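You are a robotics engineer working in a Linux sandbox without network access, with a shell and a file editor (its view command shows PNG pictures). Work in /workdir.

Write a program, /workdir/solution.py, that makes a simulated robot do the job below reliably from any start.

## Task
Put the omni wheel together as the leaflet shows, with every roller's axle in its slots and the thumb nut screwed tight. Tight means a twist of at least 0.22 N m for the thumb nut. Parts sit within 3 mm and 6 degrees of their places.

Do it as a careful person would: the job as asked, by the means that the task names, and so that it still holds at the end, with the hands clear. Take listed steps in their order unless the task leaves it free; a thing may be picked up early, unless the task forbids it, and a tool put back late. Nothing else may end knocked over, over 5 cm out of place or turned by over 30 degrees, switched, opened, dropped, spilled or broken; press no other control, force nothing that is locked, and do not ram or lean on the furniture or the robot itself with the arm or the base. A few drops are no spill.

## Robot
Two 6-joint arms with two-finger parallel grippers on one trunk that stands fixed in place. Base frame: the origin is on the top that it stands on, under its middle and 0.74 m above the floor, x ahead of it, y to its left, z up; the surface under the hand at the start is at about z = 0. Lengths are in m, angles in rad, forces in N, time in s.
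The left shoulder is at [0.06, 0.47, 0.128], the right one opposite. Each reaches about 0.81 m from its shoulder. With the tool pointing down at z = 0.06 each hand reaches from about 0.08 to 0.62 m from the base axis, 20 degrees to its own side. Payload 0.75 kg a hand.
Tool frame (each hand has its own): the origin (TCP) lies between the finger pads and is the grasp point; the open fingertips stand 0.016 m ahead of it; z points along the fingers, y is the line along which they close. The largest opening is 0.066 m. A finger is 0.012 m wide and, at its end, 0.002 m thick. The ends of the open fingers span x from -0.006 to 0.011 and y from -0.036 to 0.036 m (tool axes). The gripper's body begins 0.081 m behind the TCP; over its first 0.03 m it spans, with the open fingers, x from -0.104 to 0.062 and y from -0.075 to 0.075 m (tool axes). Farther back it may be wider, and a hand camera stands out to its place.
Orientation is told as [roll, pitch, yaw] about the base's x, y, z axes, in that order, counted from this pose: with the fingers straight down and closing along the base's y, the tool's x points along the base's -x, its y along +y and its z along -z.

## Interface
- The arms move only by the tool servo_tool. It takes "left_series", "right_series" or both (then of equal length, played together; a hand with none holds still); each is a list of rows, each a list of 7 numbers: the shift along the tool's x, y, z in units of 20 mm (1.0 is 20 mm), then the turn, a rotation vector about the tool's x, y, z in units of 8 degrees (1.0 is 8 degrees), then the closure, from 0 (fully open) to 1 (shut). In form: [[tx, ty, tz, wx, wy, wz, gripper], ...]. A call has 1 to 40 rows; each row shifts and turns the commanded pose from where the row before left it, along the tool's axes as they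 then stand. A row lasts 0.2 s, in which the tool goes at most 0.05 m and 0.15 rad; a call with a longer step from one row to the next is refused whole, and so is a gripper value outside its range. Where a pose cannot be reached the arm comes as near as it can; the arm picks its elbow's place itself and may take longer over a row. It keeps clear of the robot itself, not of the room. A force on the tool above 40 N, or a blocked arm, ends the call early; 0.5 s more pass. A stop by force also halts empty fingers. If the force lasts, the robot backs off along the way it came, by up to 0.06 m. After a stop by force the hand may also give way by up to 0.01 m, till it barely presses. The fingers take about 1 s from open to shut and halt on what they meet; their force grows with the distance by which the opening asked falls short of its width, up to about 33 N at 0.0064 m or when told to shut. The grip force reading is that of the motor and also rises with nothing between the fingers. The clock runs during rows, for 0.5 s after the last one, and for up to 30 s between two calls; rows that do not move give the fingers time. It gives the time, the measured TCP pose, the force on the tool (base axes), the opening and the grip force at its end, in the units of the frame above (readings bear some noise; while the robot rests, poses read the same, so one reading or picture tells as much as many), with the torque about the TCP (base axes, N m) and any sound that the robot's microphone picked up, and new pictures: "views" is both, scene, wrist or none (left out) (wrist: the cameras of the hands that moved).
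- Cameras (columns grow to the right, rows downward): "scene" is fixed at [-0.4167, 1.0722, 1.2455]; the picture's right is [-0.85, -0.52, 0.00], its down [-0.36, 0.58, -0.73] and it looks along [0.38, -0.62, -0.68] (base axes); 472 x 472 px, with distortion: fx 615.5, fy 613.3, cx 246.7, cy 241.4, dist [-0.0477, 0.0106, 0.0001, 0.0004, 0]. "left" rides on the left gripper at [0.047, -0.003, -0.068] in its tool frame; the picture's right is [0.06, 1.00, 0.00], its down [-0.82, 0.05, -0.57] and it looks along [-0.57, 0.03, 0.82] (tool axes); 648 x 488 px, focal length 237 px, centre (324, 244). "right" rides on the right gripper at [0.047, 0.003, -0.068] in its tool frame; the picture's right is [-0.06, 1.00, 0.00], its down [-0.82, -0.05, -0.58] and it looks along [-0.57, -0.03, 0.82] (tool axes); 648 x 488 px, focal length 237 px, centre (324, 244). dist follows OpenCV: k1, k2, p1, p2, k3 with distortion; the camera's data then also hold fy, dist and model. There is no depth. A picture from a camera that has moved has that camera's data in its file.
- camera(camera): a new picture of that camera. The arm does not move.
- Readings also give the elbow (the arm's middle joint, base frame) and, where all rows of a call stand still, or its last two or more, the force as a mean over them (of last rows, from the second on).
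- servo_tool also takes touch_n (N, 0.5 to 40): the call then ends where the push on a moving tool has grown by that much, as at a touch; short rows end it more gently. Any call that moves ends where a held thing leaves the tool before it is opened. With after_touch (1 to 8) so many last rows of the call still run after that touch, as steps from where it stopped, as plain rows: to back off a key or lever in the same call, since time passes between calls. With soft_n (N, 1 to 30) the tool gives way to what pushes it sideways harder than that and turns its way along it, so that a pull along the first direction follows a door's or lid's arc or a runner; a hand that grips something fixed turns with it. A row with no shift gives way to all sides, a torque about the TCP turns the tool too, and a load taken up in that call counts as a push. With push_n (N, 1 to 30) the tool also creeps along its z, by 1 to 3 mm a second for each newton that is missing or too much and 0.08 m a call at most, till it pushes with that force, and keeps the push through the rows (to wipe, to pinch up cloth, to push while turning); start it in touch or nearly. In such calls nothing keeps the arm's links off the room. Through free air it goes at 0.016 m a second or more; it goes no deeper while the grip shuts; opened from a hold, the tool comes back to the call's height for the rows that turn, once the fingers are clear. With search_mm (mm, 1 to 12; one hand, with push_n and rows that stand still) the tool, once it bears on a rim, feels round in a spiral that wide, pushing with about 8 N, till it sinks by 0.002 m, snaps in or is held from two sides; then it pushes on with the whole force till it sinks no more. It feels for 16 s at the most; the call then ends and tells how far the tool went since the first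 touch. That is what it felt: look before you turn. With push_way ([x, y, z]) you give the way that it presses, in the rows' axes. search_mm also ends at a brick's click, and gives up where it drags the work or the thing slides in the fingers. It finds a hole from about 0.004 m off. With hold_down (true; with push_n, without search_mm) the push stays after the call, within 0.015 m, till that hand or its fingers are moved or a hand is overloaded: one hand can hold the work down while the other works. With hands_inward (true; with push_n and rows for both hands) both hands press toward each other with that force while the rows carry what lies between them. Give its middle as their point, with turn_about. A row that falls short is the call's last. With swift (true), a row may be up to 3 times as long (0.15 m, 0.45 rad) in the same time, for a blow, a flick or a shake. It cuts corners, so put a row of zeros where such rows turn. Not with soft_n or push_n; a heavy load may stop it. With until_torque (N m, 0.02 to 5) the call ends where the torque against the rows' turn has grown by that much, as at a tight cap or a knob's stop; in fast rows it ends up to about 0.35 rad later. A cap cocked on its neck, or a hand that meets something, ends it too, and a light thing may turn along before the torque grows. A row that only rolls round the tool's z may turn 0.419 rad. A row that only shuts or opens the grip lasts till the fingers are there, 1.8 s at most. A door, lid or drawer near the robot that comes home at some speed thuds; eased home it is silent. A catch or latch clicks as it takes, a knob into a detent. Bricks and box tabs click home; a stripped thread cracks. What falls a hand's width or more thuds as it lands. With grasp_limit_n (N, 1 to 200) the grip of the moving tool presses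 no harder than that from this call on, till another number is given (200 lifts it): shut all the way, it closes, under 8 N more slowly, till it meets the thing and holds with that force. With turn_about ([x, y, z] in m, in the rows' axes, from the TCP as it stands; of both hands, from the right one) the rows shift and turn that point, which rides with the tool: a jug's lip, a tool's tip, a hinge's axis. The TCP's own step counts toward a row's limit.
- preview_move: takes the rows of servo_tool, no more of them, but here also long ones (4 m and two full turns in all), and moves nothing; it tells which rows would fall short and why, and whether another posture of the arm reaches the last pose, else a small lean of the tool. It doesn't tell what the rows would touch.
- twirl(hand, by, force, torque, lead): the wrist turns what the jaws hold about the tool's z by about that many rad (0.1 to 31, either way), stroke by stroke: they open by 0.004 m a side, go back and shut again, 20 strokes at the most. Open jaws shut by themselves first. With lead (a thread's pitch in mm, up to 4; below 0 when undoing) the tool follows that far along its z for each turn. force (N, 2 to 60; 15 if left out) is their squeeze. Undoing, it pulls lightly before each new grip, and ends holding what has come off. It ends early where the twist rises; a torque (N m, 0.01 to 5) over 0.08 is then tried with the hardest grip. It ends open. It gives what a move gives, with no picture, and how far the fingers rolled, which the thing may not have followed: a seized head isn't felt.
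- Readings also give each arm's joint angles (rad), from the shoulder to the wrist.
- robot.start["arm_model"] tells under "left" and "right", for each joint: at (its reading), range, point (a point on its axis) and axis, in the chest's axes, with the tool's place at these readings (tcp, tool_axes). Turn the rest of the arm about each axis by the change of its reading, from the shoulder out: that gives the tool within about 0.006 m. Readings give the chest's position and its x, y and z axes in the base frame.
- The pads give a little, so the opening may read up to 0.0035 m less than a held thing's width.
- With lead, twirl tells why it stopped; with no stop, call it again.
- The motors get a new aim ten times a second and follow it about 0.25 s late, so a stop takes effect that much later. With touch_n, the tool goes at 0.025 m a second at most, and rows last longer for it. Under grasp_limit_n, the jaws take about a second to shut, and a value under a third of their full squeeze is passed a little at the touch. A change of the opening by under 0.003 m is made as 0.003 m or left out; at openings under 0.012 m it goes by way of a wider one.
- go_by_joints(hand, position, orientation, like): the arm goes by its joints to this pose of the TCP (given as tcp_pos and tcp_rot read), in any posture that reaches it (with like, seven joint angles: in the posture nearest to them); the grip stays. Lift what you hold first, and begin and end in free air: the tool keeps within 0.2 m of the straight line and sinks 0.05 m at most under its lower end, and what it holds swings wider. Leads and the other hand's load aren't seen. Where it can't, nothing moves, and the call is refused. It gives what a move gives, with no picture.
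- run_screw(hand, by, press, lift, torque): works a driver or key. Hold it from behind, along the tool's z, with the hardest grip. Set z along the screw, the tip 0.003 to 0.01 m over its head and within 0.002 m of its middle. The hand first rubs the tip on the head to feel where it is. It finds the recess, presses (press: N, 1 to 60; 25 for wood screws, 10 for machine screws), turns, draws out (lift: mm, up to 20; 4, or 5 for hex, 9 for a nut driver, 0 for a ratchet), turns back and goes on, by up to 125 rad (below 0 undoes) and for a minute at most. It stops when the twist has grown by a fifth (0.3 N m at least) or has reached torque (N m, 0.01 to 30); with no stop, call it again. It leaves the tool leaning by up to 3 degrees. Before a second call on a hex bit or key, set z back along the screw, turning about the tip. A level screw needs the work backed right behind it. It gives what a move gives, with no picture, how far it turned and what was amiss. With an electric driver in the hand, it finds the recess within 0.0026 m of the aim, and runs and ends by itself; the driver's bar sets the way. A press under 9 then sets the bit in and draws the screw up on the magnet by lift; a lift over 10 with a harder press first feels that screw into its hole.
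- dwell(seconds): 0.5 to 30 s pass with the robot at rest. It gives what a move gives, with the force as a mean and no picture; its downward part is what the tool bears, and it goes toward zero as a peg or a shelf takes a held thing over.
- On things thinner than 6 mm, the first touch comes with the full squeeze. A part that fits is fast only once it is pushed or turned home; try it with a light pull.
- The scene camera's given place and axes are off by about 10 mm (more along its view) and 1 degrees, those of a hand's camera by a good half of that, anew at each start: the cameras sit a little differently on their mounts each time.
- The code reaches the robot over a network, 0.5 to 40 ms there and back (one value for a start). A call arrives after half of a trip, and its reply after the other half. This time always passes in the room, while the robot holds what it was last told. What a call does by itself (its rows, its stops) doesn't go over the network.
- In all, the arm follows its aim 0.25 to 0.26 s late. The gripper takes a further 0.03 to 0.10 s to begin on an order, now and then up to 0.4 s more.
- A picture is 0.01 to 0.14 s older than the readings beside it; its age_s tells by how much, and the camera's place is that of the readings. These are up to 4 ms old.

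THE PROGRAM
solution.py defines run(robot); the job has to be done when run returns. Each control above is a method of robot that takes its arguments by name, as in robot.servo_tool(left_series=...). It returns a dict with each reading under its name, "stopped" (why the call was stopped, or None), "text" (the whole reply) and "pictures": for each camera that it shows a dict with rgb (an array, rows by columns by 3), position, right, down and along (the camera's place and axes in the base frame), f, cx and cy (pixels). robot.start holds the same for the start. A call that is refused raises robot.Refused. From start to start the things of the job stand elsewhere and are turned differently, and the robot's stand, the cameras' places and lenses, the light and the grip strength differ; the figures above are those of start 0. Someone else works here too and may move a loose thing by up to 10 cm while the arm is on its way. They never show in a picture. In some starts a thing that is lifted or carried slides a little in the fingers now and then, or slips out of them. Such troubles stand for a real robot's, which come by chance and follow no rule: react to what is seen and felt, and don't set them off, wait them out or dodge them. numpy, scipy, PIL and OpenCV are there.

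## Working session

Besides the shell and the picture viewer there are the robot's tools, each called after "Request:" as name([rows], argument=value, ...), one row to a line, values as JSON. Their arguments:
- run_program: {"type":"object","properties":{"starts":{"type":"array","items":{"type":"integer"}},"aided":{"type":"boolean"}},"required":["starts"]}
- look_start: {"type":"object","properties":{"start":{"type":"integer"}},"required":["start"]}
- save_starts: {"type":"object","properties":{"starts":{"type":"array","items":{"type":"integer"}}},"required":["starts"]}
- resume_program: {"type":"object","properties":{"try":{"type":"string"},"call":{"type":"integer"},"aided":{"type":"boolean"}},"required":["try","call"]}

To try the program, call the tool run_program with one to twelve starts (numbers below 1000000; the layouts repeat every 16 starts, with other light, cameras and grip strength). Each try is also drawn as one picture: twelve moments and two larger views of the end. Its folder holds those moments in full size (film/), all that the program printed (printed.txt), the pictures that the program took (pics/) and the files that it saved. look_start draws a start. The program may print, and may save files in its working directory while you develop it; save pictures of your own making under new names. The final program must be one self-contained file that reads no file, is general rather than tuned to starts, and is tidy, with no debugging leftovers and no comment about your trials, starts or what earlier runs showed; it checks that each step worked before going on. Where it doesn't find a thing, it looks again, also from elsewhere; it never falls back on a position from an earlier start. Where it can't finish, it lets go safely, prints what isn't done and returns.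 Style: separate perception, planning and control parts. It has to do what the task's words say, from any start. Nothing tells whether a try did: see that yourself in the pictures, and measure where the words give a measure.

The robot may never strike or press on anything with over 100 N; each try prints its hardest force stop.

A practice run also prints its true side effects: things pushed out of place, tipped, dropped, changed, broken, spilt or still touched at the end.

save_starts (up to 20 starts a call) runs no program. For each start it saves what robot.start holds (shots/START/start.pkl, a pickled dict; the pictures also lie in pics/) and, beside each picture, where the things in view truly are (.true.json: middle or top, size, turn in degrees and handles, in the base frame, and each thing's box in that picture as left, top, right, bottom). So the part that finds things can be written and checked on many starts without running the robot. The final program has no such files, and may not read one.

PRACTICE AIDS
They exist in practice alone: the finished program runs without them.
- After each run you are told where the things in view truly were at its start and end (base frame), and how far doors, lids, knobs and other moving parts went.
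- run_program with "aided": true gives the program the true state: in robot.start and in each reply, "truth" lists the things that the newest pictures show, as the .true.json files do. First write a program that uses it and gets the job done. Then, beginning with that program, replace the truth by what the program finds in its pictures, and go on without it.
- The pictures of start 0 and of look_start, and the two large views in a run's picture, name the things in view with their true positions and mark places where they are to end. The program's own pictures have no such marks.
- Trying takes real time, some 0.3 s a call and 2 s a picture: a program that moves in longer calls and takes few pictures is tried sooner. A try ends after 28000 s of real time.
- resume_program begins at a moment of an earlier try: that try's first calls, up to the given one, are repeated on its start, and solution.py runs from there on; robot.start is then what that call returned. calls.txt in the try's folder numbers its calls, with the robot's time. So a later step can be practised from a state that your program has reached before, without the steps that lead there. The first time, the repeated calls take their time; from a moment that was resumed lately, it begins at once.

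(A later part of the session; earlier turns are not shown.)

View /workdir/view/a.png

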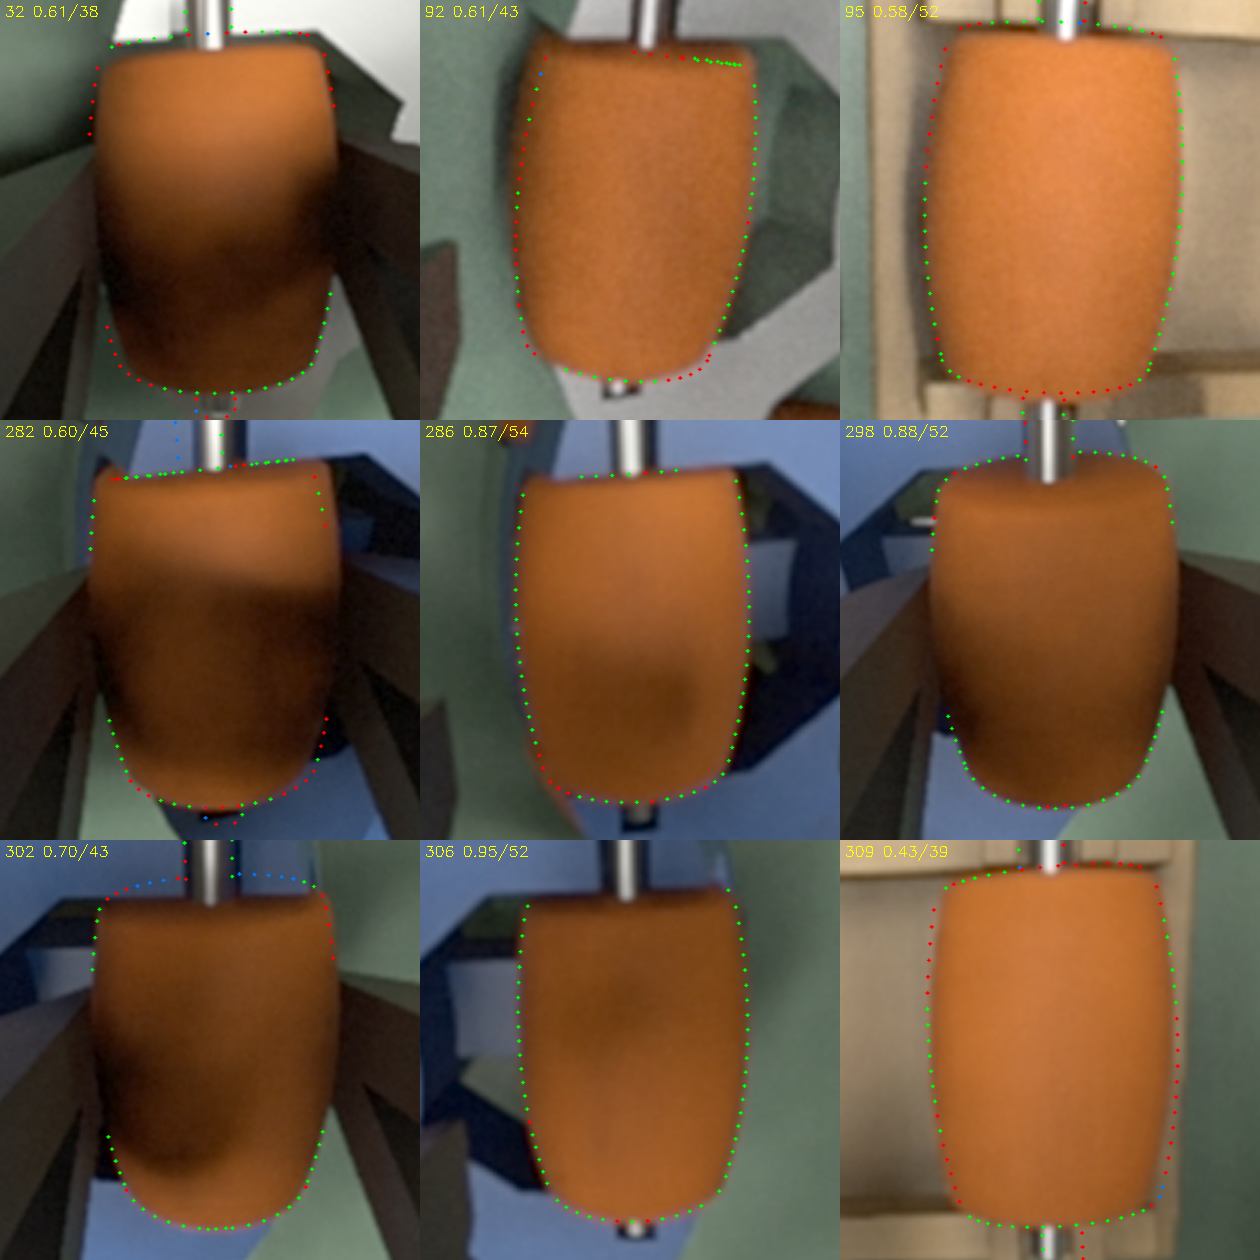

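```bash
cd /workdir; ls; ls src tools; wc -l src/*.py; cat src/a_geometry.py src/b_parts.py
```

```text
__pycache__
pics
runs
shots
solution.py
src
start0
tools
view
src:
a_geometry.py
b_parts.py
c_perception.py
d_world.py
e_planning.py
f_control.py
g_task.py

tools:
ba.py
base.py
base2.py
build.sh
c2.py
calib_test.py
dev.py
errs.py
fit_finger.py
fit_hub.py
fit_rest.py
fit_roller.py
fric.py
fric2.py
fric3.py
harvest.py
kin.py
mont.py
o.py
ov.py
p_main.py
p_nut.py
plot.py
probe_core.py
probe_fric.py
probe_stair.py
probe_survey.py
replay.py
t_detect.py
t_plan.py
t_plan2.py
t_prop.py
t_survey.py
t_tint.py
  152 src/a_geometry.py
  200 src/b_parts.py
  321 src/c_perception.py
  324 src/d_world.py
  233 src/e_planning.py
  130 src/f_control.py
  358 src/g_task.py
 1718 total
"""Assembles the omni wheel: hub, five rollers, blue plate, five rollers, black plate, thumb nut.

Lengths are in millimetres and angles in radians, except where the robot is called.
A pose is a 4x4 matrix; a twist is a rotation vector followed by a shift, in the pose's own axes.
"""
from dataclasses import dataclass, field
from functools import cached_property
from itertools import product

import cv2
import numpy as np
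from scipy.optimize import linear_sum_assignment
from scipy.spatial import ConvexHull
from scipy.spatial.transform import Rotation

cv2.setNumThreads(1)
DEG = np.pi / 180
UP = np.array([0.0, 0.0, 1.0])
SIDES = ("left", "right")


class Setback(Exception):
    """A step did not work; it may be tried again."""


# ======================================================================================
# Geometry
# ======================================================================================

def turn(axis, angle):
    """Poses that turn about coordinate axis 0, 1 or 2; the angle may be an array."""
    angle = np.asarray(angle, float)
    out = np.tile(np.eye(4), angle.shape + (1, 1))
    i, j = (axis + 1) % 3, (axis + 2) % 3
    out[..., i, i] = out[..., j, j] = np.cos(angle)
    out[..., j, i] = np.sin(angle)
    out[..., i, j] = -np.sin(angle)
    return out


def shift(x=0.0, y=0.0, z=0.0):
    out = np.eye(4)
    out[:3, 3] = x, y, z
    return out


def pose_of(axes, place):
    out = shift(*place)
    out[:3, :3] = axes
    return out


def inverse(pose):
    return np.linalg.inv(pose)


def carry(pose, points):
    """Points (n x 3) taken through one pose or a stack of poses."""
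    return np.asarray(points, float) @ np.swapaxes(pose[..., :3, :3], -1, -2) + pose[..., None, :3, 3]


def twisted(twist):
    return pose_of(Rotation.from_rotvec(twist[:3]).as_matrix(), twist[3:])


def twist_between(start, end):
    step = inverse(start) @ end
    return np.concatenate([Rotation.from_matrix(step[..., :3, :3]).as_rotvec(), step[..., :3, 3]], -1)


def unit(vectors):
    return vectors / (np.linalg.norm(vectors, axis=-1, keepdims=True) + 1e-12)


def wrap(angle, period=2 * np.pi):
    return (angle + period / 2) % period - period / 2


def heading(vector):
    return np.arctan2(vector[1], vector[0])


def apart(a, b):
    """Level distance between two poses."""
    return float(np.linalg.norm(a[:2, 3] - b[:2, 3]))


def slant(pose):
    """Angle between a pose's z axis and the vertical."""
    return float(np.arccos(np.clip(pose[2, 2], -1, 1)))


# ======================================================================================
# Arm kinematics; joints are waist, shoulder, elbow, forearm roll, wrist pitch, wrist roll
# ======================================================================================

UPPER_ARM = (59.55, 0.0, 300.0)
FOREARM = 300.0
HAND = 199.7
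JOINT_LOW = np.array([-2.9, -1.7, 0.3, -2.9, 0.35, -2.85])
JOINT_HIGH = np.array([2.9, 1.17, 3.0, 2.9, 2.12, 2.85])
TOOL_ON_WRIST = shift(HAND) @ turn(1, np.pi / 2)
TOOL_DOWN = turn(1, np.pi)


def link_poses(shoulder, joints):
    """Poses of elbow, wrist and tool."""
    q = np.moveaxis(np.asarray(joints, float), -1, 0)
    elbow = shift(*shoulder) @ turn(2, q[0]) @ turn(1, q[1]) @ shift(*UPPER_ARM) @ turn(1, q[2] - np.pi / 2)
    wrist = elbow @ shift(FOREARM)
    return elbow, wrist, wrist @ turn(0, q[3]) @ turn(1, q[4]) @ turn(0, q[5]) @ TOOL_ON_WRIST


def tool_pose(shoulder, joints):
    return link_poses(shoulder, joints)[2]


def joints_for(shoulder, tool):
    """Elbow-up joint angles for one tool pose or a stack; NaN where it is out of reach."""
    wrist = tool @ inverse(TOOL_ON_WRIST)
    x, y, z = np.moveaxis(wrist[..., :3, 3] - shoulder, -1, 0)
    span, upper = np.sqrt(x * x + y * y + z * z), np.linalg.norm(UPPER_ARM)
    with np.errstate(invalid="ignore"):
        at_shoulder = np.arccos((upper ** 2 + span ** 2 - FOREARM ** 2) / (2 * upper * span))
        at_wrist = np.arccos((FOREARM ** 2 + span ** 2 - upper ** 2) / (2 * FOREARM * span))
    waist, rise = np.arctan2(y, x), np.arcsin(z / span)
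    lift = np.arctan2(UPPER_ARM[2], UPPER_ARM[0]) - rise - at_shoulder
    dip = at_wrist - rise
    rest = turn(1, -dip) @ turn(2, -waist) @ wrist
    return np.stack([waist, lift, dip - lift + np.pi / 2,
                     np.arctan2(rest[..., 1, 0], -rest[..., 2, 0]),
                     np.arccos(np.clip(rest[..., 0, 0], -1, 1)),
                     np.arctan2(rest[..., 0, 1], rest[..., 0, 2])], -1)


def joint_slack(joints):
    """Least distance of any joint from its limits; negative beyond them or out of reach."""
    return np.nan_to_num(np.minimum(joints - JOINT_LOW, JOINT_HIGH - joints).min(-1), nan=-1.0)


def gravity_load(joints):
    """The torques (N m) with which the arm's own weight pulls on its joints."""
    q = np.moveaxis(np.asarray(joints, float), -1, 0)
    dip = q[1] + q[2] - np.pi / 2
    wrist = 0.9 * (np.cos(dip) * np.cos(q[4]) * np.cos(q[3]) - np.sin(dip) * np.sin(q[4]))
    roll = 0.9 * -np.cos(dip) * np.sin(q[4]) * np.sin(q[3])
    hand = 0.9 * (np.cos(dip) * np.cos(q[4]) - np.sin(dip) * np.sin(q[4]) * np.cos(q[3]))
    elbow = hand + 4.0 * np.cos(dip)
    lift = elbow + 6.4 * np.sin(q[1] + np.arctan2(UPPER_ARM[0], UPPER_ARM[2]))
    return np.stack([0 * lift, lift, elbow, roll, wrist, 0 * lift], -1)


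# ======================================================================================
# Models of the parts; each has its own axis as z, and a star has a pocket on its x axis
# ======================================================================================

STEP = 72 * DEG                    # from one pocket to the next
RIM, CORE = 64.0, 25.0
SPOKE_HALF, POCKET_HALF = 6.4, 18.6
SLOT_RADIUS, SLOT_HALF, SLOT_END, SLOT_DEPTH = 52.0, 2.83, 25.1, 5.4
BARREL, BARREL_END, BARREL_HALF, FILLET = 14.0, 11.55, 18.0, 1.95
AXLE, AXLE_HALF = 2.4, 24.5
HUB_TOP, POST_RADIUS, POST_TOP, STUD_TOP = 18.25, 7.95, 71.15, 84.1
BLUE_STEP, BLUE_TOP, BLUE_BOSS = 11.2, 29.55, 40.65
BLACK_TOP, BLACK_BOSS = 11.3, 23.4
BORE = 8.2
NUT_RADIUS, NUT_COLLAR, NUT_TOP = 17.0, 4.0, 14.0
LEAFLET_HALF, LEAFLET_DEPTH, LEAFLET_HEIGHT = 210.0, 193.0, 265.0
HOLDER_SEAT = 21.0                 # height of a roller's axis in its holder
SLOTTED_TOP = {"hub": HUB_TOP, "blue": BLUE_TOP}
HEIGHT = {"hub": HUB_TOP, "blue": BLUE_BOSS, "black": BLACK_BOSS, "nut": NUT_TOP}
ON_HUB = {"hub": np.eye(4), "blue": shift(z=HUB_TOP) @ turn(2, STEP / 2),
          "black": shift(z=HUB_TOP + BLUE_TOP) @ turn(2, STEP / 2), "nut": shift(z=POST_TOP)}
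LYING = turn(1, np.pi / 2)         # from a roller's site, whose x is along the axle and whose z is up


def seat(name, pocket):
    """A roller's site in a slotted star's own axes; its y points to the post."""
    return turn(2, pocket * STEP) @ shift(SLOT_RADIUS, 0, SLOTTED_TOP[name] - SLOT_DEPTH + AXLE) @ turn(2, np.pi / 2)


def site_of(roller):
    axle = roller[:3, 2]
    across = unit(np.cross(UP, axle))
    return pose_of(np.c_[axle, across, np.cross(axle, across)], roller[:3, 3])


def stroke(start, end, count):
    """Points and directions along a straight edge, short of its corners."""
    start, end = np.array(start, float), np.array(end, float)
    margin = min(0.25, 0.8 / np.linalg.norm(end - start))
    share = margin + (1 - 2 * margin) * (np.arange(count) + 0.5) / count
    return np.c_[start + np.outer(share, end - start), np.tile(unit(end - start), (count, 1))]


def ring(radius, z, count, start=0.0, end=2 * np.pi):
    """Points and directions along a level arc."""
    a = start + (end - start) * (np.arange(count) + 0.5) / count
    return np.c_[radius * np.cos(a), radius * np.sin(a), np.full(count, z), -np.sin(a), np.cos(a), 0 * a]


def prism(outline, low, high):
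    return np.array([[x, y, z] for x, y in outline for z in (low, high)], float)


def polygon(radius, corners):
    a = np.arange(corners) * 2 * np.pi / corners
    return radius * np.c_[np.cos(a), np.sin(a)]


class Shape:
    """A rigid part: sharp edges, round flanks (rows of z, radius, slope) and convex blocks."""

    def __init__(self, edges, blocks, flanks=()):
        self.edges = np.vstack(edges)
        self.flanks = np.vstack([np.empty((0, 3)), *flanks])
        faces = [np.unique(ConvexHull(block).equations.round(5), axis=0) for block in blocks]
        self.faces = np.vstack(faces)
        self.first_face = np.cumsum([0] + [len(f) for f in faces[:-1]])

    def contour(self, eye):
        """Edge points and directions, with the outlines of the round flanks as seen from the eye."""
        z, radius, slope = self.flanks.T
        swing = np.arccos(np.clip((radius + slope * (eye[2] - z)) / max(np.hypot(*eye[:2]), 1e-6), -1, 1))
        rows = [self.edges]
        for a in (heading(eye) + swing, heading(eye) - swing):
            c, s = np.cos(a), np.sin(a)
            rows.append(np.c_[radius * c, radius * s, z, slope * c, slope * s, np.ones_like(z)])
        rows = np.vstack(rows)
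        return rows[:, :3], rows[:, 3:]

    def hides(self, points, eye, grow):
        """Which points lie behind the part, grown by a margin, as seen from the eye."""
        here = points @ self.faces[:, :3].T + self.faces[:, 3] - grow
        there = self.faces[:, :3] @ eye + self.faces[:, 3] - grow
        with np.errstate(divide="ignore", invalid="ignore"):
            crossing = here / (here - there)
        enter = np.where(here > 0, np.where(there > 0, np.inf, crossing), 0.0)
        leave = np.where((here <= 0) & (there > 0), crossing, 1.0)
        return (np.maximum.reduceat(enter, self.first_face, 1)
                < np.minimum.reduceat(leave, self.first_face, 1)).any(1)


def flank(radius, low, high, count):
    return np.c_[np.linspace(low, high, count), np.full(count, radius), np.zeros(count)]


def star(low, high, slotted, twist=0.0):
    """Edges and blocks of a five-spoked star."""
    along = np.array([np.cos(STEP / 2), np.sin(STEP / 2)])
    across = np.array([along[1], -along[0]]) * SPOKE_HALF
    root = along * np.sqrt(CORE ** 2 - SPOKE_HALF ** 2) + across
    neck = along * (POCKET_HALF - across[1]) / along[1] + across
    tip = np.array([np.sqrt(RIM ** 2 - POCKET_HALF ** 2), POCKET_HALF])
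    half = [stroke([*tip, low], [*tip, high], 3)]
    for z in (low, high):
        half += [ring(CORE, z, 2, 0, heading(root)), stroke([*root, z], [*neck, z], 5),
                 ring(RIM, z, 7, heading(tip) + 0.01, STEP / 2)]
        if slotted and z == high:
            inner, outer = SLOT_RADIUS - SLOT_HALF, SLOT_RADIUS + SLOT_HALF
            path = [neck, (inner, POCKET_HALF), (inner, SLOT_END), (outer, SLOT_END), (outer, POCKET_HALF), tip]
            half += [stroke([*a, z], [*b, z], n) for a, b, n in zip(path, path[1:], (5, 2, 2, 2, 3))]
        else:
            half.append(stroke([*neck, z], [*tip, z], 8))
    half = np.vstack(half)
    sector = np.vstack([half, half * [1, -1, 1, 1, -1, 1]])
    side = np.array([neck, tip, ring(RIM, 0, 1, heading(tip), STEP / 2)[0, :2], along * RIM])
    head = np.vstack([side, 2 * np.outer(side @ along, along) - side])
    stem = [across, -across, neck, neck - 2 * across]
    edges, blocks = [], [prism(polygon(CORE, 15), low, high)]
    for k in range(5):
        spin = turn(2, twist + k * STEP)
        edges.append(np.c_[carry(spin, sector[:, :3]), carry(spin, sector[:, 3:])])
        blocks += [carry(spin, prism(outline, low, high)) for outline in (head, stem)]
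    return edges, blocks


def hub_shape():
    edges, blocks = star(0, HUB_TOP, True)
    edges += [ring(POST_RADIUS, HUB_TOP, 14), ring(5.46, POST_TOP, 10), ring(3.0, STUD_TOP, 8)]
    blocks += [prism(polygon(POST_RADIUS, 12), HUB_TOP, 67.8), prism(polygon(3.9, 8), 67.8, 82.5)]
    return Shape(edges, blocks, [flank(POST_RADIUS, HUB_TOP + 3, 65, 14), flank(3.9, 73, 81, 4)])


def bossed(edges, blocks, radius, low, high):
    edges = edges + [ring(radius, low, 24), ring(radius, high, 28), ring(BORE, high, 16)]
    return Shape(edges, blocks + [prism(polygon(radius, 18), low, high)], [flank(radius, low + 2, high - 2, 3)])


def blue_shape():
    lower, upper = star(0, BLUE_STEP, False, STEP / 2), star(BLUE_STEP, BLUE_TOP, True)
    return bossed(lower[0] + upper[0], lower[1] + upper[1], 15.0, BLUE_TOP, BLUE_BOSS)


class RollerShape(Shape):
    """A barrel with rounded rims on an axle."""

    def __init__(self):
        bulge = (BARREL - BARREL_END) / BARREL_HALF ** 2
        z = np.linspace(-1, 1, 20) * (BARREL_HALF - FILLET)
        flanks = [np.c_[z, BARREL - bulge * z ** 2, -2 * bulge * z]]
        flanks += [flank(AXLE, end * (BARREL_HALF + 1.5), end * (AXLE_HALF - 1.5), 3) for end in (-1, 1)]
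        barrel = np.vstack([prism(polygon(BARREL - bulge * h ** 2 - 0.5 * (h > 15), 14), -h, h)
                            for h in (BARREL_HALF - 0.4, 10.0, 3.0)])
        super().__init__([ring(AXLE, end * AXLE_HALF, 6) for end in (-1, 1)],
                         [barrel, prism(polygon(AXLE, 6), -AXLE_HALF, AXLE_HALF)], flanks)
        self.rims = np.vstack([ring(BARREL_END - 0.75 * FILLET, end * (BARREL_HALF - FILLET), 36) for end in (-1, 1)])

    def contour(self, eye):
        points, directions = super().contour(eye)
        centres, tangents = self.rims[:, :3], self.rims[:, 3:]
        normals = unit(np.cross(tangents, centres - eye))
        normals *= np.sign(normals[:, 2:] * centres[:, 2:])
        outline = ((normals * unit(centres * [1, 1, 0])).sum(1) > -0.1) & (np.abs(normals[:, 2]) > 0.3)
        return np.vstack([points, centres + FILLET * normals]), np.vstack([directions, tangents * outline[:, None]])


def nut_shape():
    corners = polygon(NUT_RADIUS, 12)
    edges = [stroke([*corners[k - 1], z], [*corners[k], z], 4) for k in range(12) for z in (NUT_COLLAR, NUT_TOP)]
    edges += [stroke([*c, NUT_COLLAR], [*c, NUT_TOP], 3) for c in corners] + [ring(4.2, NUT_TOP, 14)]
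    return Shape(edges, [prism(corners, NUT_COLLAR, NUT_TOP)])


def leaflet_shape():
    """The leaflet stands like a tent; its origin is the middle of its front foot and x points behind it."""
    left, right = ([(0, y, 0), (LEAFLET_DEPTH / 2, y, LEAFLET_HEIGHT), (LEAFLET_DEPTH, y, 0)]
                   for y in (LEAFLET_HALF, -LEAFLET_HALF))
    edges = [stroke(left[0], right[0], 60), stroke(*left[:2], 30), stroke(*right[:2], 30)]
    return Shape(edges, [np.array(left + right)])


SHAPES = {"leaflet": leaflet_shape(), "hub": hub_shape(), "blue": blue_shape(),
          "black": bossed(*star(0, BLACK_TOP, False), 21.0, BLACK_TOP, BLACK_BOSS),
          "roller": RollerShape(), "nut": nut_shape()}

# One finger in the tool's axes, with y counted outward from the inner face of its tip.
FINGER_TIP = 16.0
FINGER_EDGES = np.vstack([stroke((-2.5, 0, 16), (-24.3, 6.05, -45), 30), stroke((7.6, 0, 16), (-2.5, 0, 16), 6),
                          stroke((7.6, 1.43, 16), (15.7, 19.8, -25), 30)])
FINGER_BLOCKS = (
    np.array([[-2.5, 0, 16], [7.6, 0, 16], [7.6, 1.4, 16], [-2.5, 1.4, 16],
              [-17.2, 4.1, -25], [15.7, 4.1, -25], [15.7, 19.8, -25], [-17.2, 19.8, -25]]),
    np.array([[-17.2, 4.1, -25], [15.7, 4.1, -25], [15.7, 19.8, -25], [-17.2, 19.8, -25],
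              [24, 28, -36], [24, 5, -36], [26, 36, -55], [-32, 36, -66], [-32, 8, -66], [26, 8, -55]]))


def on_both_fingers(points, opening):
    moved = np.asarray(points, float) + [0, opening / 2, 0]
    return moved, moved * [1, -1, 1]
```

```bash
cd /workdir; cat src/c_perception.py
```

```text
# ======================================================================================
# Perception: one picture at a time
# ======================================================================================

WORK_AREA = (-80.0, 660.0, -600.0, 600.0)       # x from, x to, y from, y to
MAP_CELL = 3.0


def sample(image, pixels):
    """Interpolated values of an image at pixel positions of any shape."""
    flat = pixels.reshape(-1, 2).astype(np.float32)
    grid = np.resize(flat, (-(-len(flat) // 1024), 1024, 2))
    values = cv2.remap(image, grid, None, cv2.INTER_LINEAR, borderMode=cv2.BORDER_CONSTANT)
    return values.reshape(-1, *image.shape[2:])[:len(flat)].reshape(pixels.shape[:-1] + image.shape[2:])


@dataclass
class Fit:
    pose: np.ndarray            # of the part in the camera's axes
    certainty: np.ndarray       # inverse covariance of its twist
    support: float              # share of its visible edge points that lie on an edge of the picture
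    count: int                  # how many do


class View:
    """A picture of a hand's camera, with the arm's state when it was taken."""

    def __init__(self, picture, joints, opening, eye):
        self.rgb, self.focal = picture["rgb"], picture["f"]
        self.centre = np.array([picture["cx"], picture["cy"]]) - 0.5
        self.joints, self.opening, self.eye = joints, opening, eye

    @property
    def pose(self):
        return self.eye.pose(self.joints)

    def project(self, points):
        return points[..., :2] / np.maximum(points[..., 2:], 3.0) * self.focal + self.centre

    def pixels_of(self, points):
        """Where points of the base frame show."""
        return self.project(carry(inverse(self.pose), points))

    def point_at(self, pixel, height):
        """Where a pixel's ray meets a level plane."""
        pose = self.pose
        ray = pose[:3, :3] @ np.r_[(pixel - self.centre) / self.focal, 1]
        return pose[:3, 3] + ray * (height - pose[2, 3]) / min(ray[2], -1e-3)

    @cached_property
    def clear(self):
        """1 where the fingers do not block the sight."""
        mask = np.ones(self.rgb.shape[:2], np.uint8)
        for block in FINGER_BLOCKS:
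            for finger in on_both_fingers(block, self.opening):
                corners = self.project(carry(inverse(self.eye.mount), finger))
                cv2.fillConvexPoly(mask, cv2.convexHull(np.round(corners).astype(np.int32)), 0)
        return cv2.erode(mask, np.ones((7, 7)), borderValue=0).astype(np.float32)

    @cached_property
    def image(self):
        """The picture, smoothed a little and brought to a common brightness."""
        level = np.percentile(self.rgb[:190:4, ::4, 1], 60)
        return cv2.GaussianBlur(self.rgb.astype(np.float32), (0, 0), 0.6) * np.float32(130 / max(level, 30))

    @cached_property
    def tint(self):
        """Logarithms of red over green and of blue over green."""
        logs = np.log(cv2.GaussianBlur(self.rgb.astype(np.float32), (0, 0), 1.0) + 4)
        return logs[..., ::2] - logs[..., 1:2]

    def coloured(self, name):
        """1 where the picture has the table's colour, or one that differs from it as a part's does."""
        red, blue = np.moveaxis(self.tint - self.eye.table_tint, -1, 0)
        if name == "table":
            mask = np.hypot(red, blue) < 0.19
        elif name == "orange":
            mask = (red > 0.72) & (blue < -0.3)
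        else:
            mask = (blue > 0.45) & (blue - red > 0.5)
        return mask.astype(np.float32)

    @cached_property
    def grain(self):
        """Edge direction of every pixel, as a vector of twice its angle; weak edges are short."""
        gx, gy = (cv2.Sobel(self.image, -1, *order) / 8 for order in ((1, 0), (0, 1)))
        xx, yy, xy = (gx * gx).sum(2), (gy * gy).sum(2), (gx * gy).sum(2)
        return cv2.GaussianBlur(np.dstack([xx - yy, 2 * xy]) / (xx + yy + 80)[..., None], (0, 0), 1.3)

    def normals(self, pose, points, directions):
        """Pixels of edge points, the edges' normals there, and the pixels that a millimetre of edge takes."""
        pixels = self.project(carry(pose, points))
        along = self.project(carry(pose, points + directions)) - pixels
        return pixels, unit(along)[..., ::-1] * [-1, 1], np.linalg.norm(along, axis=-1)

    def visible(self, shape, pose, cover=(), masked=True):
        """Which of a part's contour points show. The cover lists other shapes with their poses."""
        eye = inverse(pose)[:3, 3]
        points, directions = shape.contour(eye)
        pixels, _, length = self.normals(pose, points, directions)
        seen = (pixels > 4).all(1) & (pixels < np.array(self.rgb.shape[1::-1]) - 5).all(1)
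        seen &= length * carry(pose, points)[:, 2] / self.focal > 0.2
        if masked:
            seen &= sample(self.clear, pixels) > 0.5
        for other, where, grow in [(shape, pose, -0.3)] + [(*item, 1.0) for item in cover]:
            if seen.any():
                local = inverse(where)
                seen[seen] = ~other.hides(carry(local @ pose, points[seen]), local[:3, 3], grow)
        return seen

    def nearest_edges(self, pixels, normals, reach):
        """Offset along each normal to the likeliest edge, and that edge's strength."""
        offsets = np.arange(-1, 1.001, 1 / (2 * np.ceil(2.2 * reach + 1))) * np.ceil(2.2 * reach + 1)
        line = pixels[:, None] + normals[:, None] * offsets[:, None]
        beside = normals[:, None, ::-1] * [-1, 1]
        profile = sum(sample(self.image, line + k * beside) for k in (-1, 0, 1)) / 3
        slope = np.linalg.norm(profile[:, 2:] - profile[:, :-2], axis=2)
        before, here, after = slope[:, :-2], slope[:, 1:-1], slope[:, 2:]
        peak = (here > before) & (here >= after)
        place = offsets[2:-2] + peak * 0.25 * (before - after) / np.minimum(before - 2 * here + after, -1e-6)
        best = np.arange(len(pixels)), (here * peak * np.exp(-0.5 * (place / reach) ** 2)).argmax(1)
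        return place[best], (here * peak)[best]

    def fit(self, shape, start, spread, cover=(), masked=True, reaches=(3, 2, 1.3, 1, 1)):
        """Moves a part's pose until its edges lie on the picture's. The spread bounds it around the start."""
        pose, prior = start, np.diag(1 / np.asarray(spread, float) ** 2)
        for stage, reach in enumerate(reaches):
            if stage % 2 == 0:
                seen = self.visible(shape, pose, cover, masked)
            if seen.sum() < 12:
                return Fit(pose, np.zeros((6, 6)), 0.0, 0)
            points, directions = (part[seen] for part in shape.contour(inverse(pose)[:3, 3]))
            pixels, normals, _ = self.normals(pose, points, directions)
            offsets, strength = self.nearest_edges(pixels, normals, reach)
            targets = pixels + normals * offsets[:, None]
            trust = (strength > 5) * strength ** 2 / (strength ** 2 + 15 ** 2)
            for _ in range(3):
                placed = carry(pose, points)
                miss = ((targets - self.project(placed)) * normals).sum(1)
                depth = np.maximum(placed[:, 2:], 3.0)
                pull = np.c_[normals, -(normals * placed[:, :2] / depth).sum(1)] * self.focal / depth @ pose[:3, :3]
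                rows = np.c_[np.cross(points, pull), pull]
                weight = trust / (1 + (miss / (0.5 * reach)) ** 2) / 0.7 ** 2
                certainty = rows.T @ (rows * weight[:, None])
                pose = pose @ twisted(np.linalg.solve(
                    certainty + prior, rows.T @ (weight * miss) + prior @ twist_between(pose, start)))
        agree = (strength > 5) & (np.abs(miss) < np.maximum(0.6, 0.25 * self.focal / depth[:, 0]))
        return Fit(pose, certainty, float(agree.mean()), int(agree.sum()))

    def search(self, shape, poses, shifts, cover=()):
        """The pose whose edges agree best with the picture, of the given ones moved by each of the shifts."""
        best, best_score = poses[0], -np.inf
        for pose in poses:
            seen = np.flatnonzero(self.visible(shape, pose, cover))
            if len(seen) < 12:
                continue
            points, directions = (part[seen[::1 + len(seen) // 130]] for part in shape.contour(inverse(pose)[:3, 3]))
            nx, ny = self.normals(pose, points, directions)[1].T
            grain = sample(self.grain, self.project(carry(pose, points) + shifts[:, None]))
            score = (grain * np.c_[nx * nx - ny * ny, 2 * nx * ny]).sum((1, 2)) / (len(points) + 15)
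            if score.max() > best_score:
                best, best_score = shift(*shifts[score.argmax()]) @ pose, score.max()
        return best

    def shifts_around(self, pose, sideways, deep):
        """A grid of shifts across and along the line of sight to a pose, in steps of about two pixels."""
        sight, distance = unit(pose[:3, 3]), np.linalg.norm(pose[:3, 3])
        right = unit(np.cross([0, 1, 0], sight))
        step = max(2.2 * pose[2, 3] / self.focal, sideways / 9)
        across = np.arange(-np.ceil(sideways / step), np.ceil(sideways / step) + 1) * step
        along = np.linspace(-deep, deep, 1 + 2 * int(deep / (0.03 * distance) + 0.5)) * (deep > 0.015 * distance)
        return np.array(list(product(across, across, along))) @ np.array([right, np.cross(sight, right), sight])

    def from_above(self, mask, height):
        """A mask of the picture as a map of the work area on a level plane; rows are y, columns x."""
        x0, x1, y0, y1 = WORK_AREA
        plane = np.array([[MAP_CELL, 0, x0], [0, MAP_CELL, y0], [0, 0, height], [0, 0, 1]])
        lens = np.array([[self.focal, 0, self.centre[0]], [0, self.focal, self.centre[1]], [0, 0, 1]])
        mapping = lens @ (inverse(self.pose) @ plane)[:3]
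        size = int((x1 - x0) / MAP_CELL), int((y1 - y0) / MAP_CELL)
        depth = mapping[2, 0] * np.arange(size[0]) + mapping[2, 1] * np.arange(size[1])[:, None] + mapping[2, 2]
        flags = cv2.INTER_LINEAR | cv2.WARP_INVERSE_MAP
        return cv2.warpPerspective(mask, mapping, size, flags=flags) * (depth > 20).astype(np.float32)

    def outline_mask(self, points):
        """1 within the outline of these points of the base frame."""
        mask = np.zeros(self.rgb.shape[:2], np.float32)
        corners = np.clip(self.pixels_of(points), -2e4, 2e4)
        return cv2.fillConvexPoly(mask, cv2.convexHull(np.round(corners).astype(np.int32)), 1.0)


def find_mount(views):
    """The camera's true pose on its hand, from the open fingers in several pictures."""
    first, told = views[0], views[0].eye.mount
    mean = np.mean([view.rgb for view in views], 0)
    blend = View({"rgb": mean, "f": first.focal, "cx": first.centre[0] + 0.5, "cy": first.centre[1] + 0.5},
                 first.joints, first.opening, first.eye)
    points = np.vstack(on_both_fingers(FINGER_EDGES[:, :3], first.opening))
    directions = np.vstack(on_both_fingers(FINGER_EDGES[:, 3:], 0))
    outward = np.r_[np.ones(36), -np.ones(30), -np.ones(36), np.ones(30)][:, None]
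    normals = blend.normals(inverse(told), points, directions)[1] * outward
    grey = np.sqrt(cv2.GaussianBlur(mean.mean(2).astype(np.float32), (0, 0), 0.8) * 255)
    slope = np.dstack([cv2.Sobel(grey, -1, 1, 0), cv2.Sobel(grey, -1, 0, 1)]) / 8
    slope = cv2.GaussianBlur(slope / (np.linalg.norm(slope, axis=2, keepdims=True) + 6), (0, 0), 2.5)
    across = np.arange(-15, 15.1, 1.25)
    shifts = np.array(list(product(across, across, np.arange(-27, 27.1, 1.8))))
    pixels = blend.project(carry(inverse(told), points[::3]).astype(np.float32) + shifts[:, None].astype(np.float32))
    start = shift(*shifts[(sample(slope, pixels) * normals[::3]).sum((1, 2)).argmax()]) @ inverse(told)
    fingers = Shape([np.c_[points, directions]], [prism(polygon(1, 3), 0, 1)])
    found = blend.fit(fingers, start, [0.02] * 3 + [10] * 3, masked=False, reaches=(5, 4, 3, 2, 1.5, 1, 1))
    return inverse(found.pose) if found.support > 0.5 else told


def find_table_tint(views):
    """The commonest tint on the middle of the table."""
    grid = np.array(list(product(np.arange(100, 400, 6.0), np.arange(-350, 350, 6.0), [0])))
    tints = np.vstack([sample(view.tint, pixels)[sample(view.clear, pixels) > 0.5]
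                       for view in views for pixels in [view.pixels_of(grid)]])
    middle = np.median(tints, 0)
    for _ in range(3):
        middle = np.median(tints[np.linalg.norm(tints - middle, axis=1) < 0.2], 0)
    return middle


def match_pattern(wanted, known, patterns, least=0.55):
    """Places on a map where a pattern of +1 (wanted) and -1 (not wanted) fits: (score, x, y, pattern)."""
    signed = (2 * wanted - 1) * known
    scores = []
    for pattern in patterns:
        weight = pattern / np.where(pattern > 0, 2 * (pattern > 0).sum(), 2 * (pattern < 0).sum())
        weight = weight.astype(np.float32)
        seen = cv2.filter2D(known, -1, np.abs(weight), borderType=cv2.BORDER_CONSTANT)
        scores.append(cv2.filter2D(signed, -1, weight, borderType=cv2.BORDER_CONSTANT) / np.maximum(seen, 0.8))
    best = np.max(scores, 0)
    smooth = cv2.GaussianBlur(best, (0, 0), 1.0) + best
    peaks = np.argwhere((best > least) & (smooth == cv2.dilate(smooth, np.ones((15, 15)))))
    return sorted(((float(best[r, c]), WORK_AREA[0] + c * MAP_CELL, WORK_AREA[2] + r * MAP_CELL,
                    int(np.argmax([s[r, c] for s in scores]))) for r, c in peaks), reverse=True)


def polar_grid(radius):
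    steps = np.arange(-np.ceil(radius / MAP_CELL), np.ceil(radius / MAP_CELL) + 1) * MAP_CELL
    x, y = np.meshgrid(steps, steps)
    return np.hypot(x, y), np.arctan2(y, x)


def star_pattern(yaw):
    radius, angle = polar_grid(84)
    from_pocket = np.abs(wrap(angle - yaw, STEP))
    in_pocket = (radius * np.sin(from_pocket) < POCKET_HALF - 6) & (radius > CORE + 10)
    on_head = (radius * np.sin(from_pocket) > POCKET_HALF + 1) & (radius < RIM - 2)
    return (on_head | ((radius < CORE - 2) & (radius > 9))) * 1.0 - (in_pocket & (radius < 76)) - (
        (radius > 76) & (radius < 80))


def disc_pattern(inner, outer, clear_from, clear_to):
    radius = polar_grid(clear_to)[0]
    return ((radius >= inner) & (radius < outer)) * 1.0 - ((radius > clear_from) & (radius < clear_to))


def propose(view, name, base, ignore):
    """Likely poses of a star or of the nut that stands at the given height, best first."""
    if name == "blue":
        wanted = np.maximum(view.coloured("blue"), view.coloured("orange"))
        height, patterns = 20, [disc_pattern(10, 60, 74, 84)]
    elif name == "nut":
        wanted = 1 - np.maximum(view.coloured("table"), view.coloured("orange"))
        height, patterns = 9, [disc_pattern(5, 15, 25, 33)]
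    else:
        wanted = 1 - np.max([view.coloured(colour) for colour in ("table", "orange", "blue")], 0)
        height, patterns = 10, [star_pattern(k * STEP / 6) for k in range(6)]
    known = view.from_above(view.clear * (1 - ignore), base + height)
    peaks = match_pattern(view.from_above(wanted, base + height), known, patterns, 0.45)
    return [shift(x, y, base) @ turn(2, k * STEP / 6) for _, x, y, k in peaks]


def orange_spots(view, ignore):
    """Middles of orange spots that are about as large as a roller and wholly in sight."""
    mask = cv2.morphologyEx((view.coloured("orange") * (1 - ignore)).astype(np.uint8), cv2.MORPH_OPEN, np.ones((3, 3)))
    count, _, stats, middles = cv2.connectedComponentsWithStats(mask)
    camera, spots = view.pose, []
    for k in range(1, count):
        point = view.point_at(middles[k], HOLDER_SEAT)
        sight = camera[:3, :3].T @ (point - camera[:3, 3])
        area = stats[k, cv2.CC_STAT_AREA] * sight[2] ** 3 / np.linalg.norm(sight) / view.focal ** 2
        inside = WORK_AREA[0] < point[0] < WORK_AREA[1] and WORK_AREA[2] < point[1] < WORK_AREA[3]
        if inside and 400 < area < 1500 and sample(view.clear, middles[k]) > 0.5:
            spots.append(middles[k])
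    return spots


def orange_share(view, roller, cover=()):
    """How much of the open sight to a roller, given in the camera's axes, is orange."""
    points = carry(roller, [(x, y, z) for x, y in polygon(7, 4) for z in (-12, -6, 0, 6, 12)])
    towards = points - unit(points) * BARREL
    seen = sample(view.clear, view.project(points)) > 0.5
    for shape, pose in cover:
        seen &= ~shape.hides(carry(inverse(pose), towards), inverse(pose)[:3, 3], 0.0)
    return float(sample(view.coloured("orange"), view.project(points[seen])).mean()) if seen.sum() > 3 else 0.0


def find_leaflet(views):
    """The leaflet's pose: the table must end along its foot and go on beside it."""
    lean = LEAFLET_DEPTH / 2 / LEAFLET_HEIGHT
    across = np.linspace(-1, 1, 12) * (LEAFLET_HALF - 12)
    board = [(lean * z, y, z) for y in across for z in (8, 30, 90)]
    table = [(x, y, 0) for y in across for x in (-12, -28)]
    table += [(x, side * (LEAFLET_HALF + gap), 0) for side in (-1, 1) for gap in (10, 28) for x in (-5, 0, 5)]
    points, sign = np.array(board + table), np.r_[-np.ones(len(board)) * 0.7, np.ones(len(table))]
    maps = [(2 * view.coloured("table") - 1) * view.clear for view in views]
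    best, size = np.array([480.0, 0.0, 0.0]), np.array([160.0, 240.0, 36 * DEG])
    for _ in range(4):
        trials = best + size * np.array(list(product(*(np.linspace(-1, 1, n) for n in (17, 13, 13)))))
        poses = turn(2, trials[:, 2])
        poses[:, :2, 3] = trials[:, :2]
        placed = carry(poses, points)
        score = sum(sample(signed, view.pixels_of(placed)) @ sign for view, signed in zip(views, maps))
        best, size = trials[score.argmax()], size / 2.5
    return shift(*best[:2]) @ turn(2, best[2])
```

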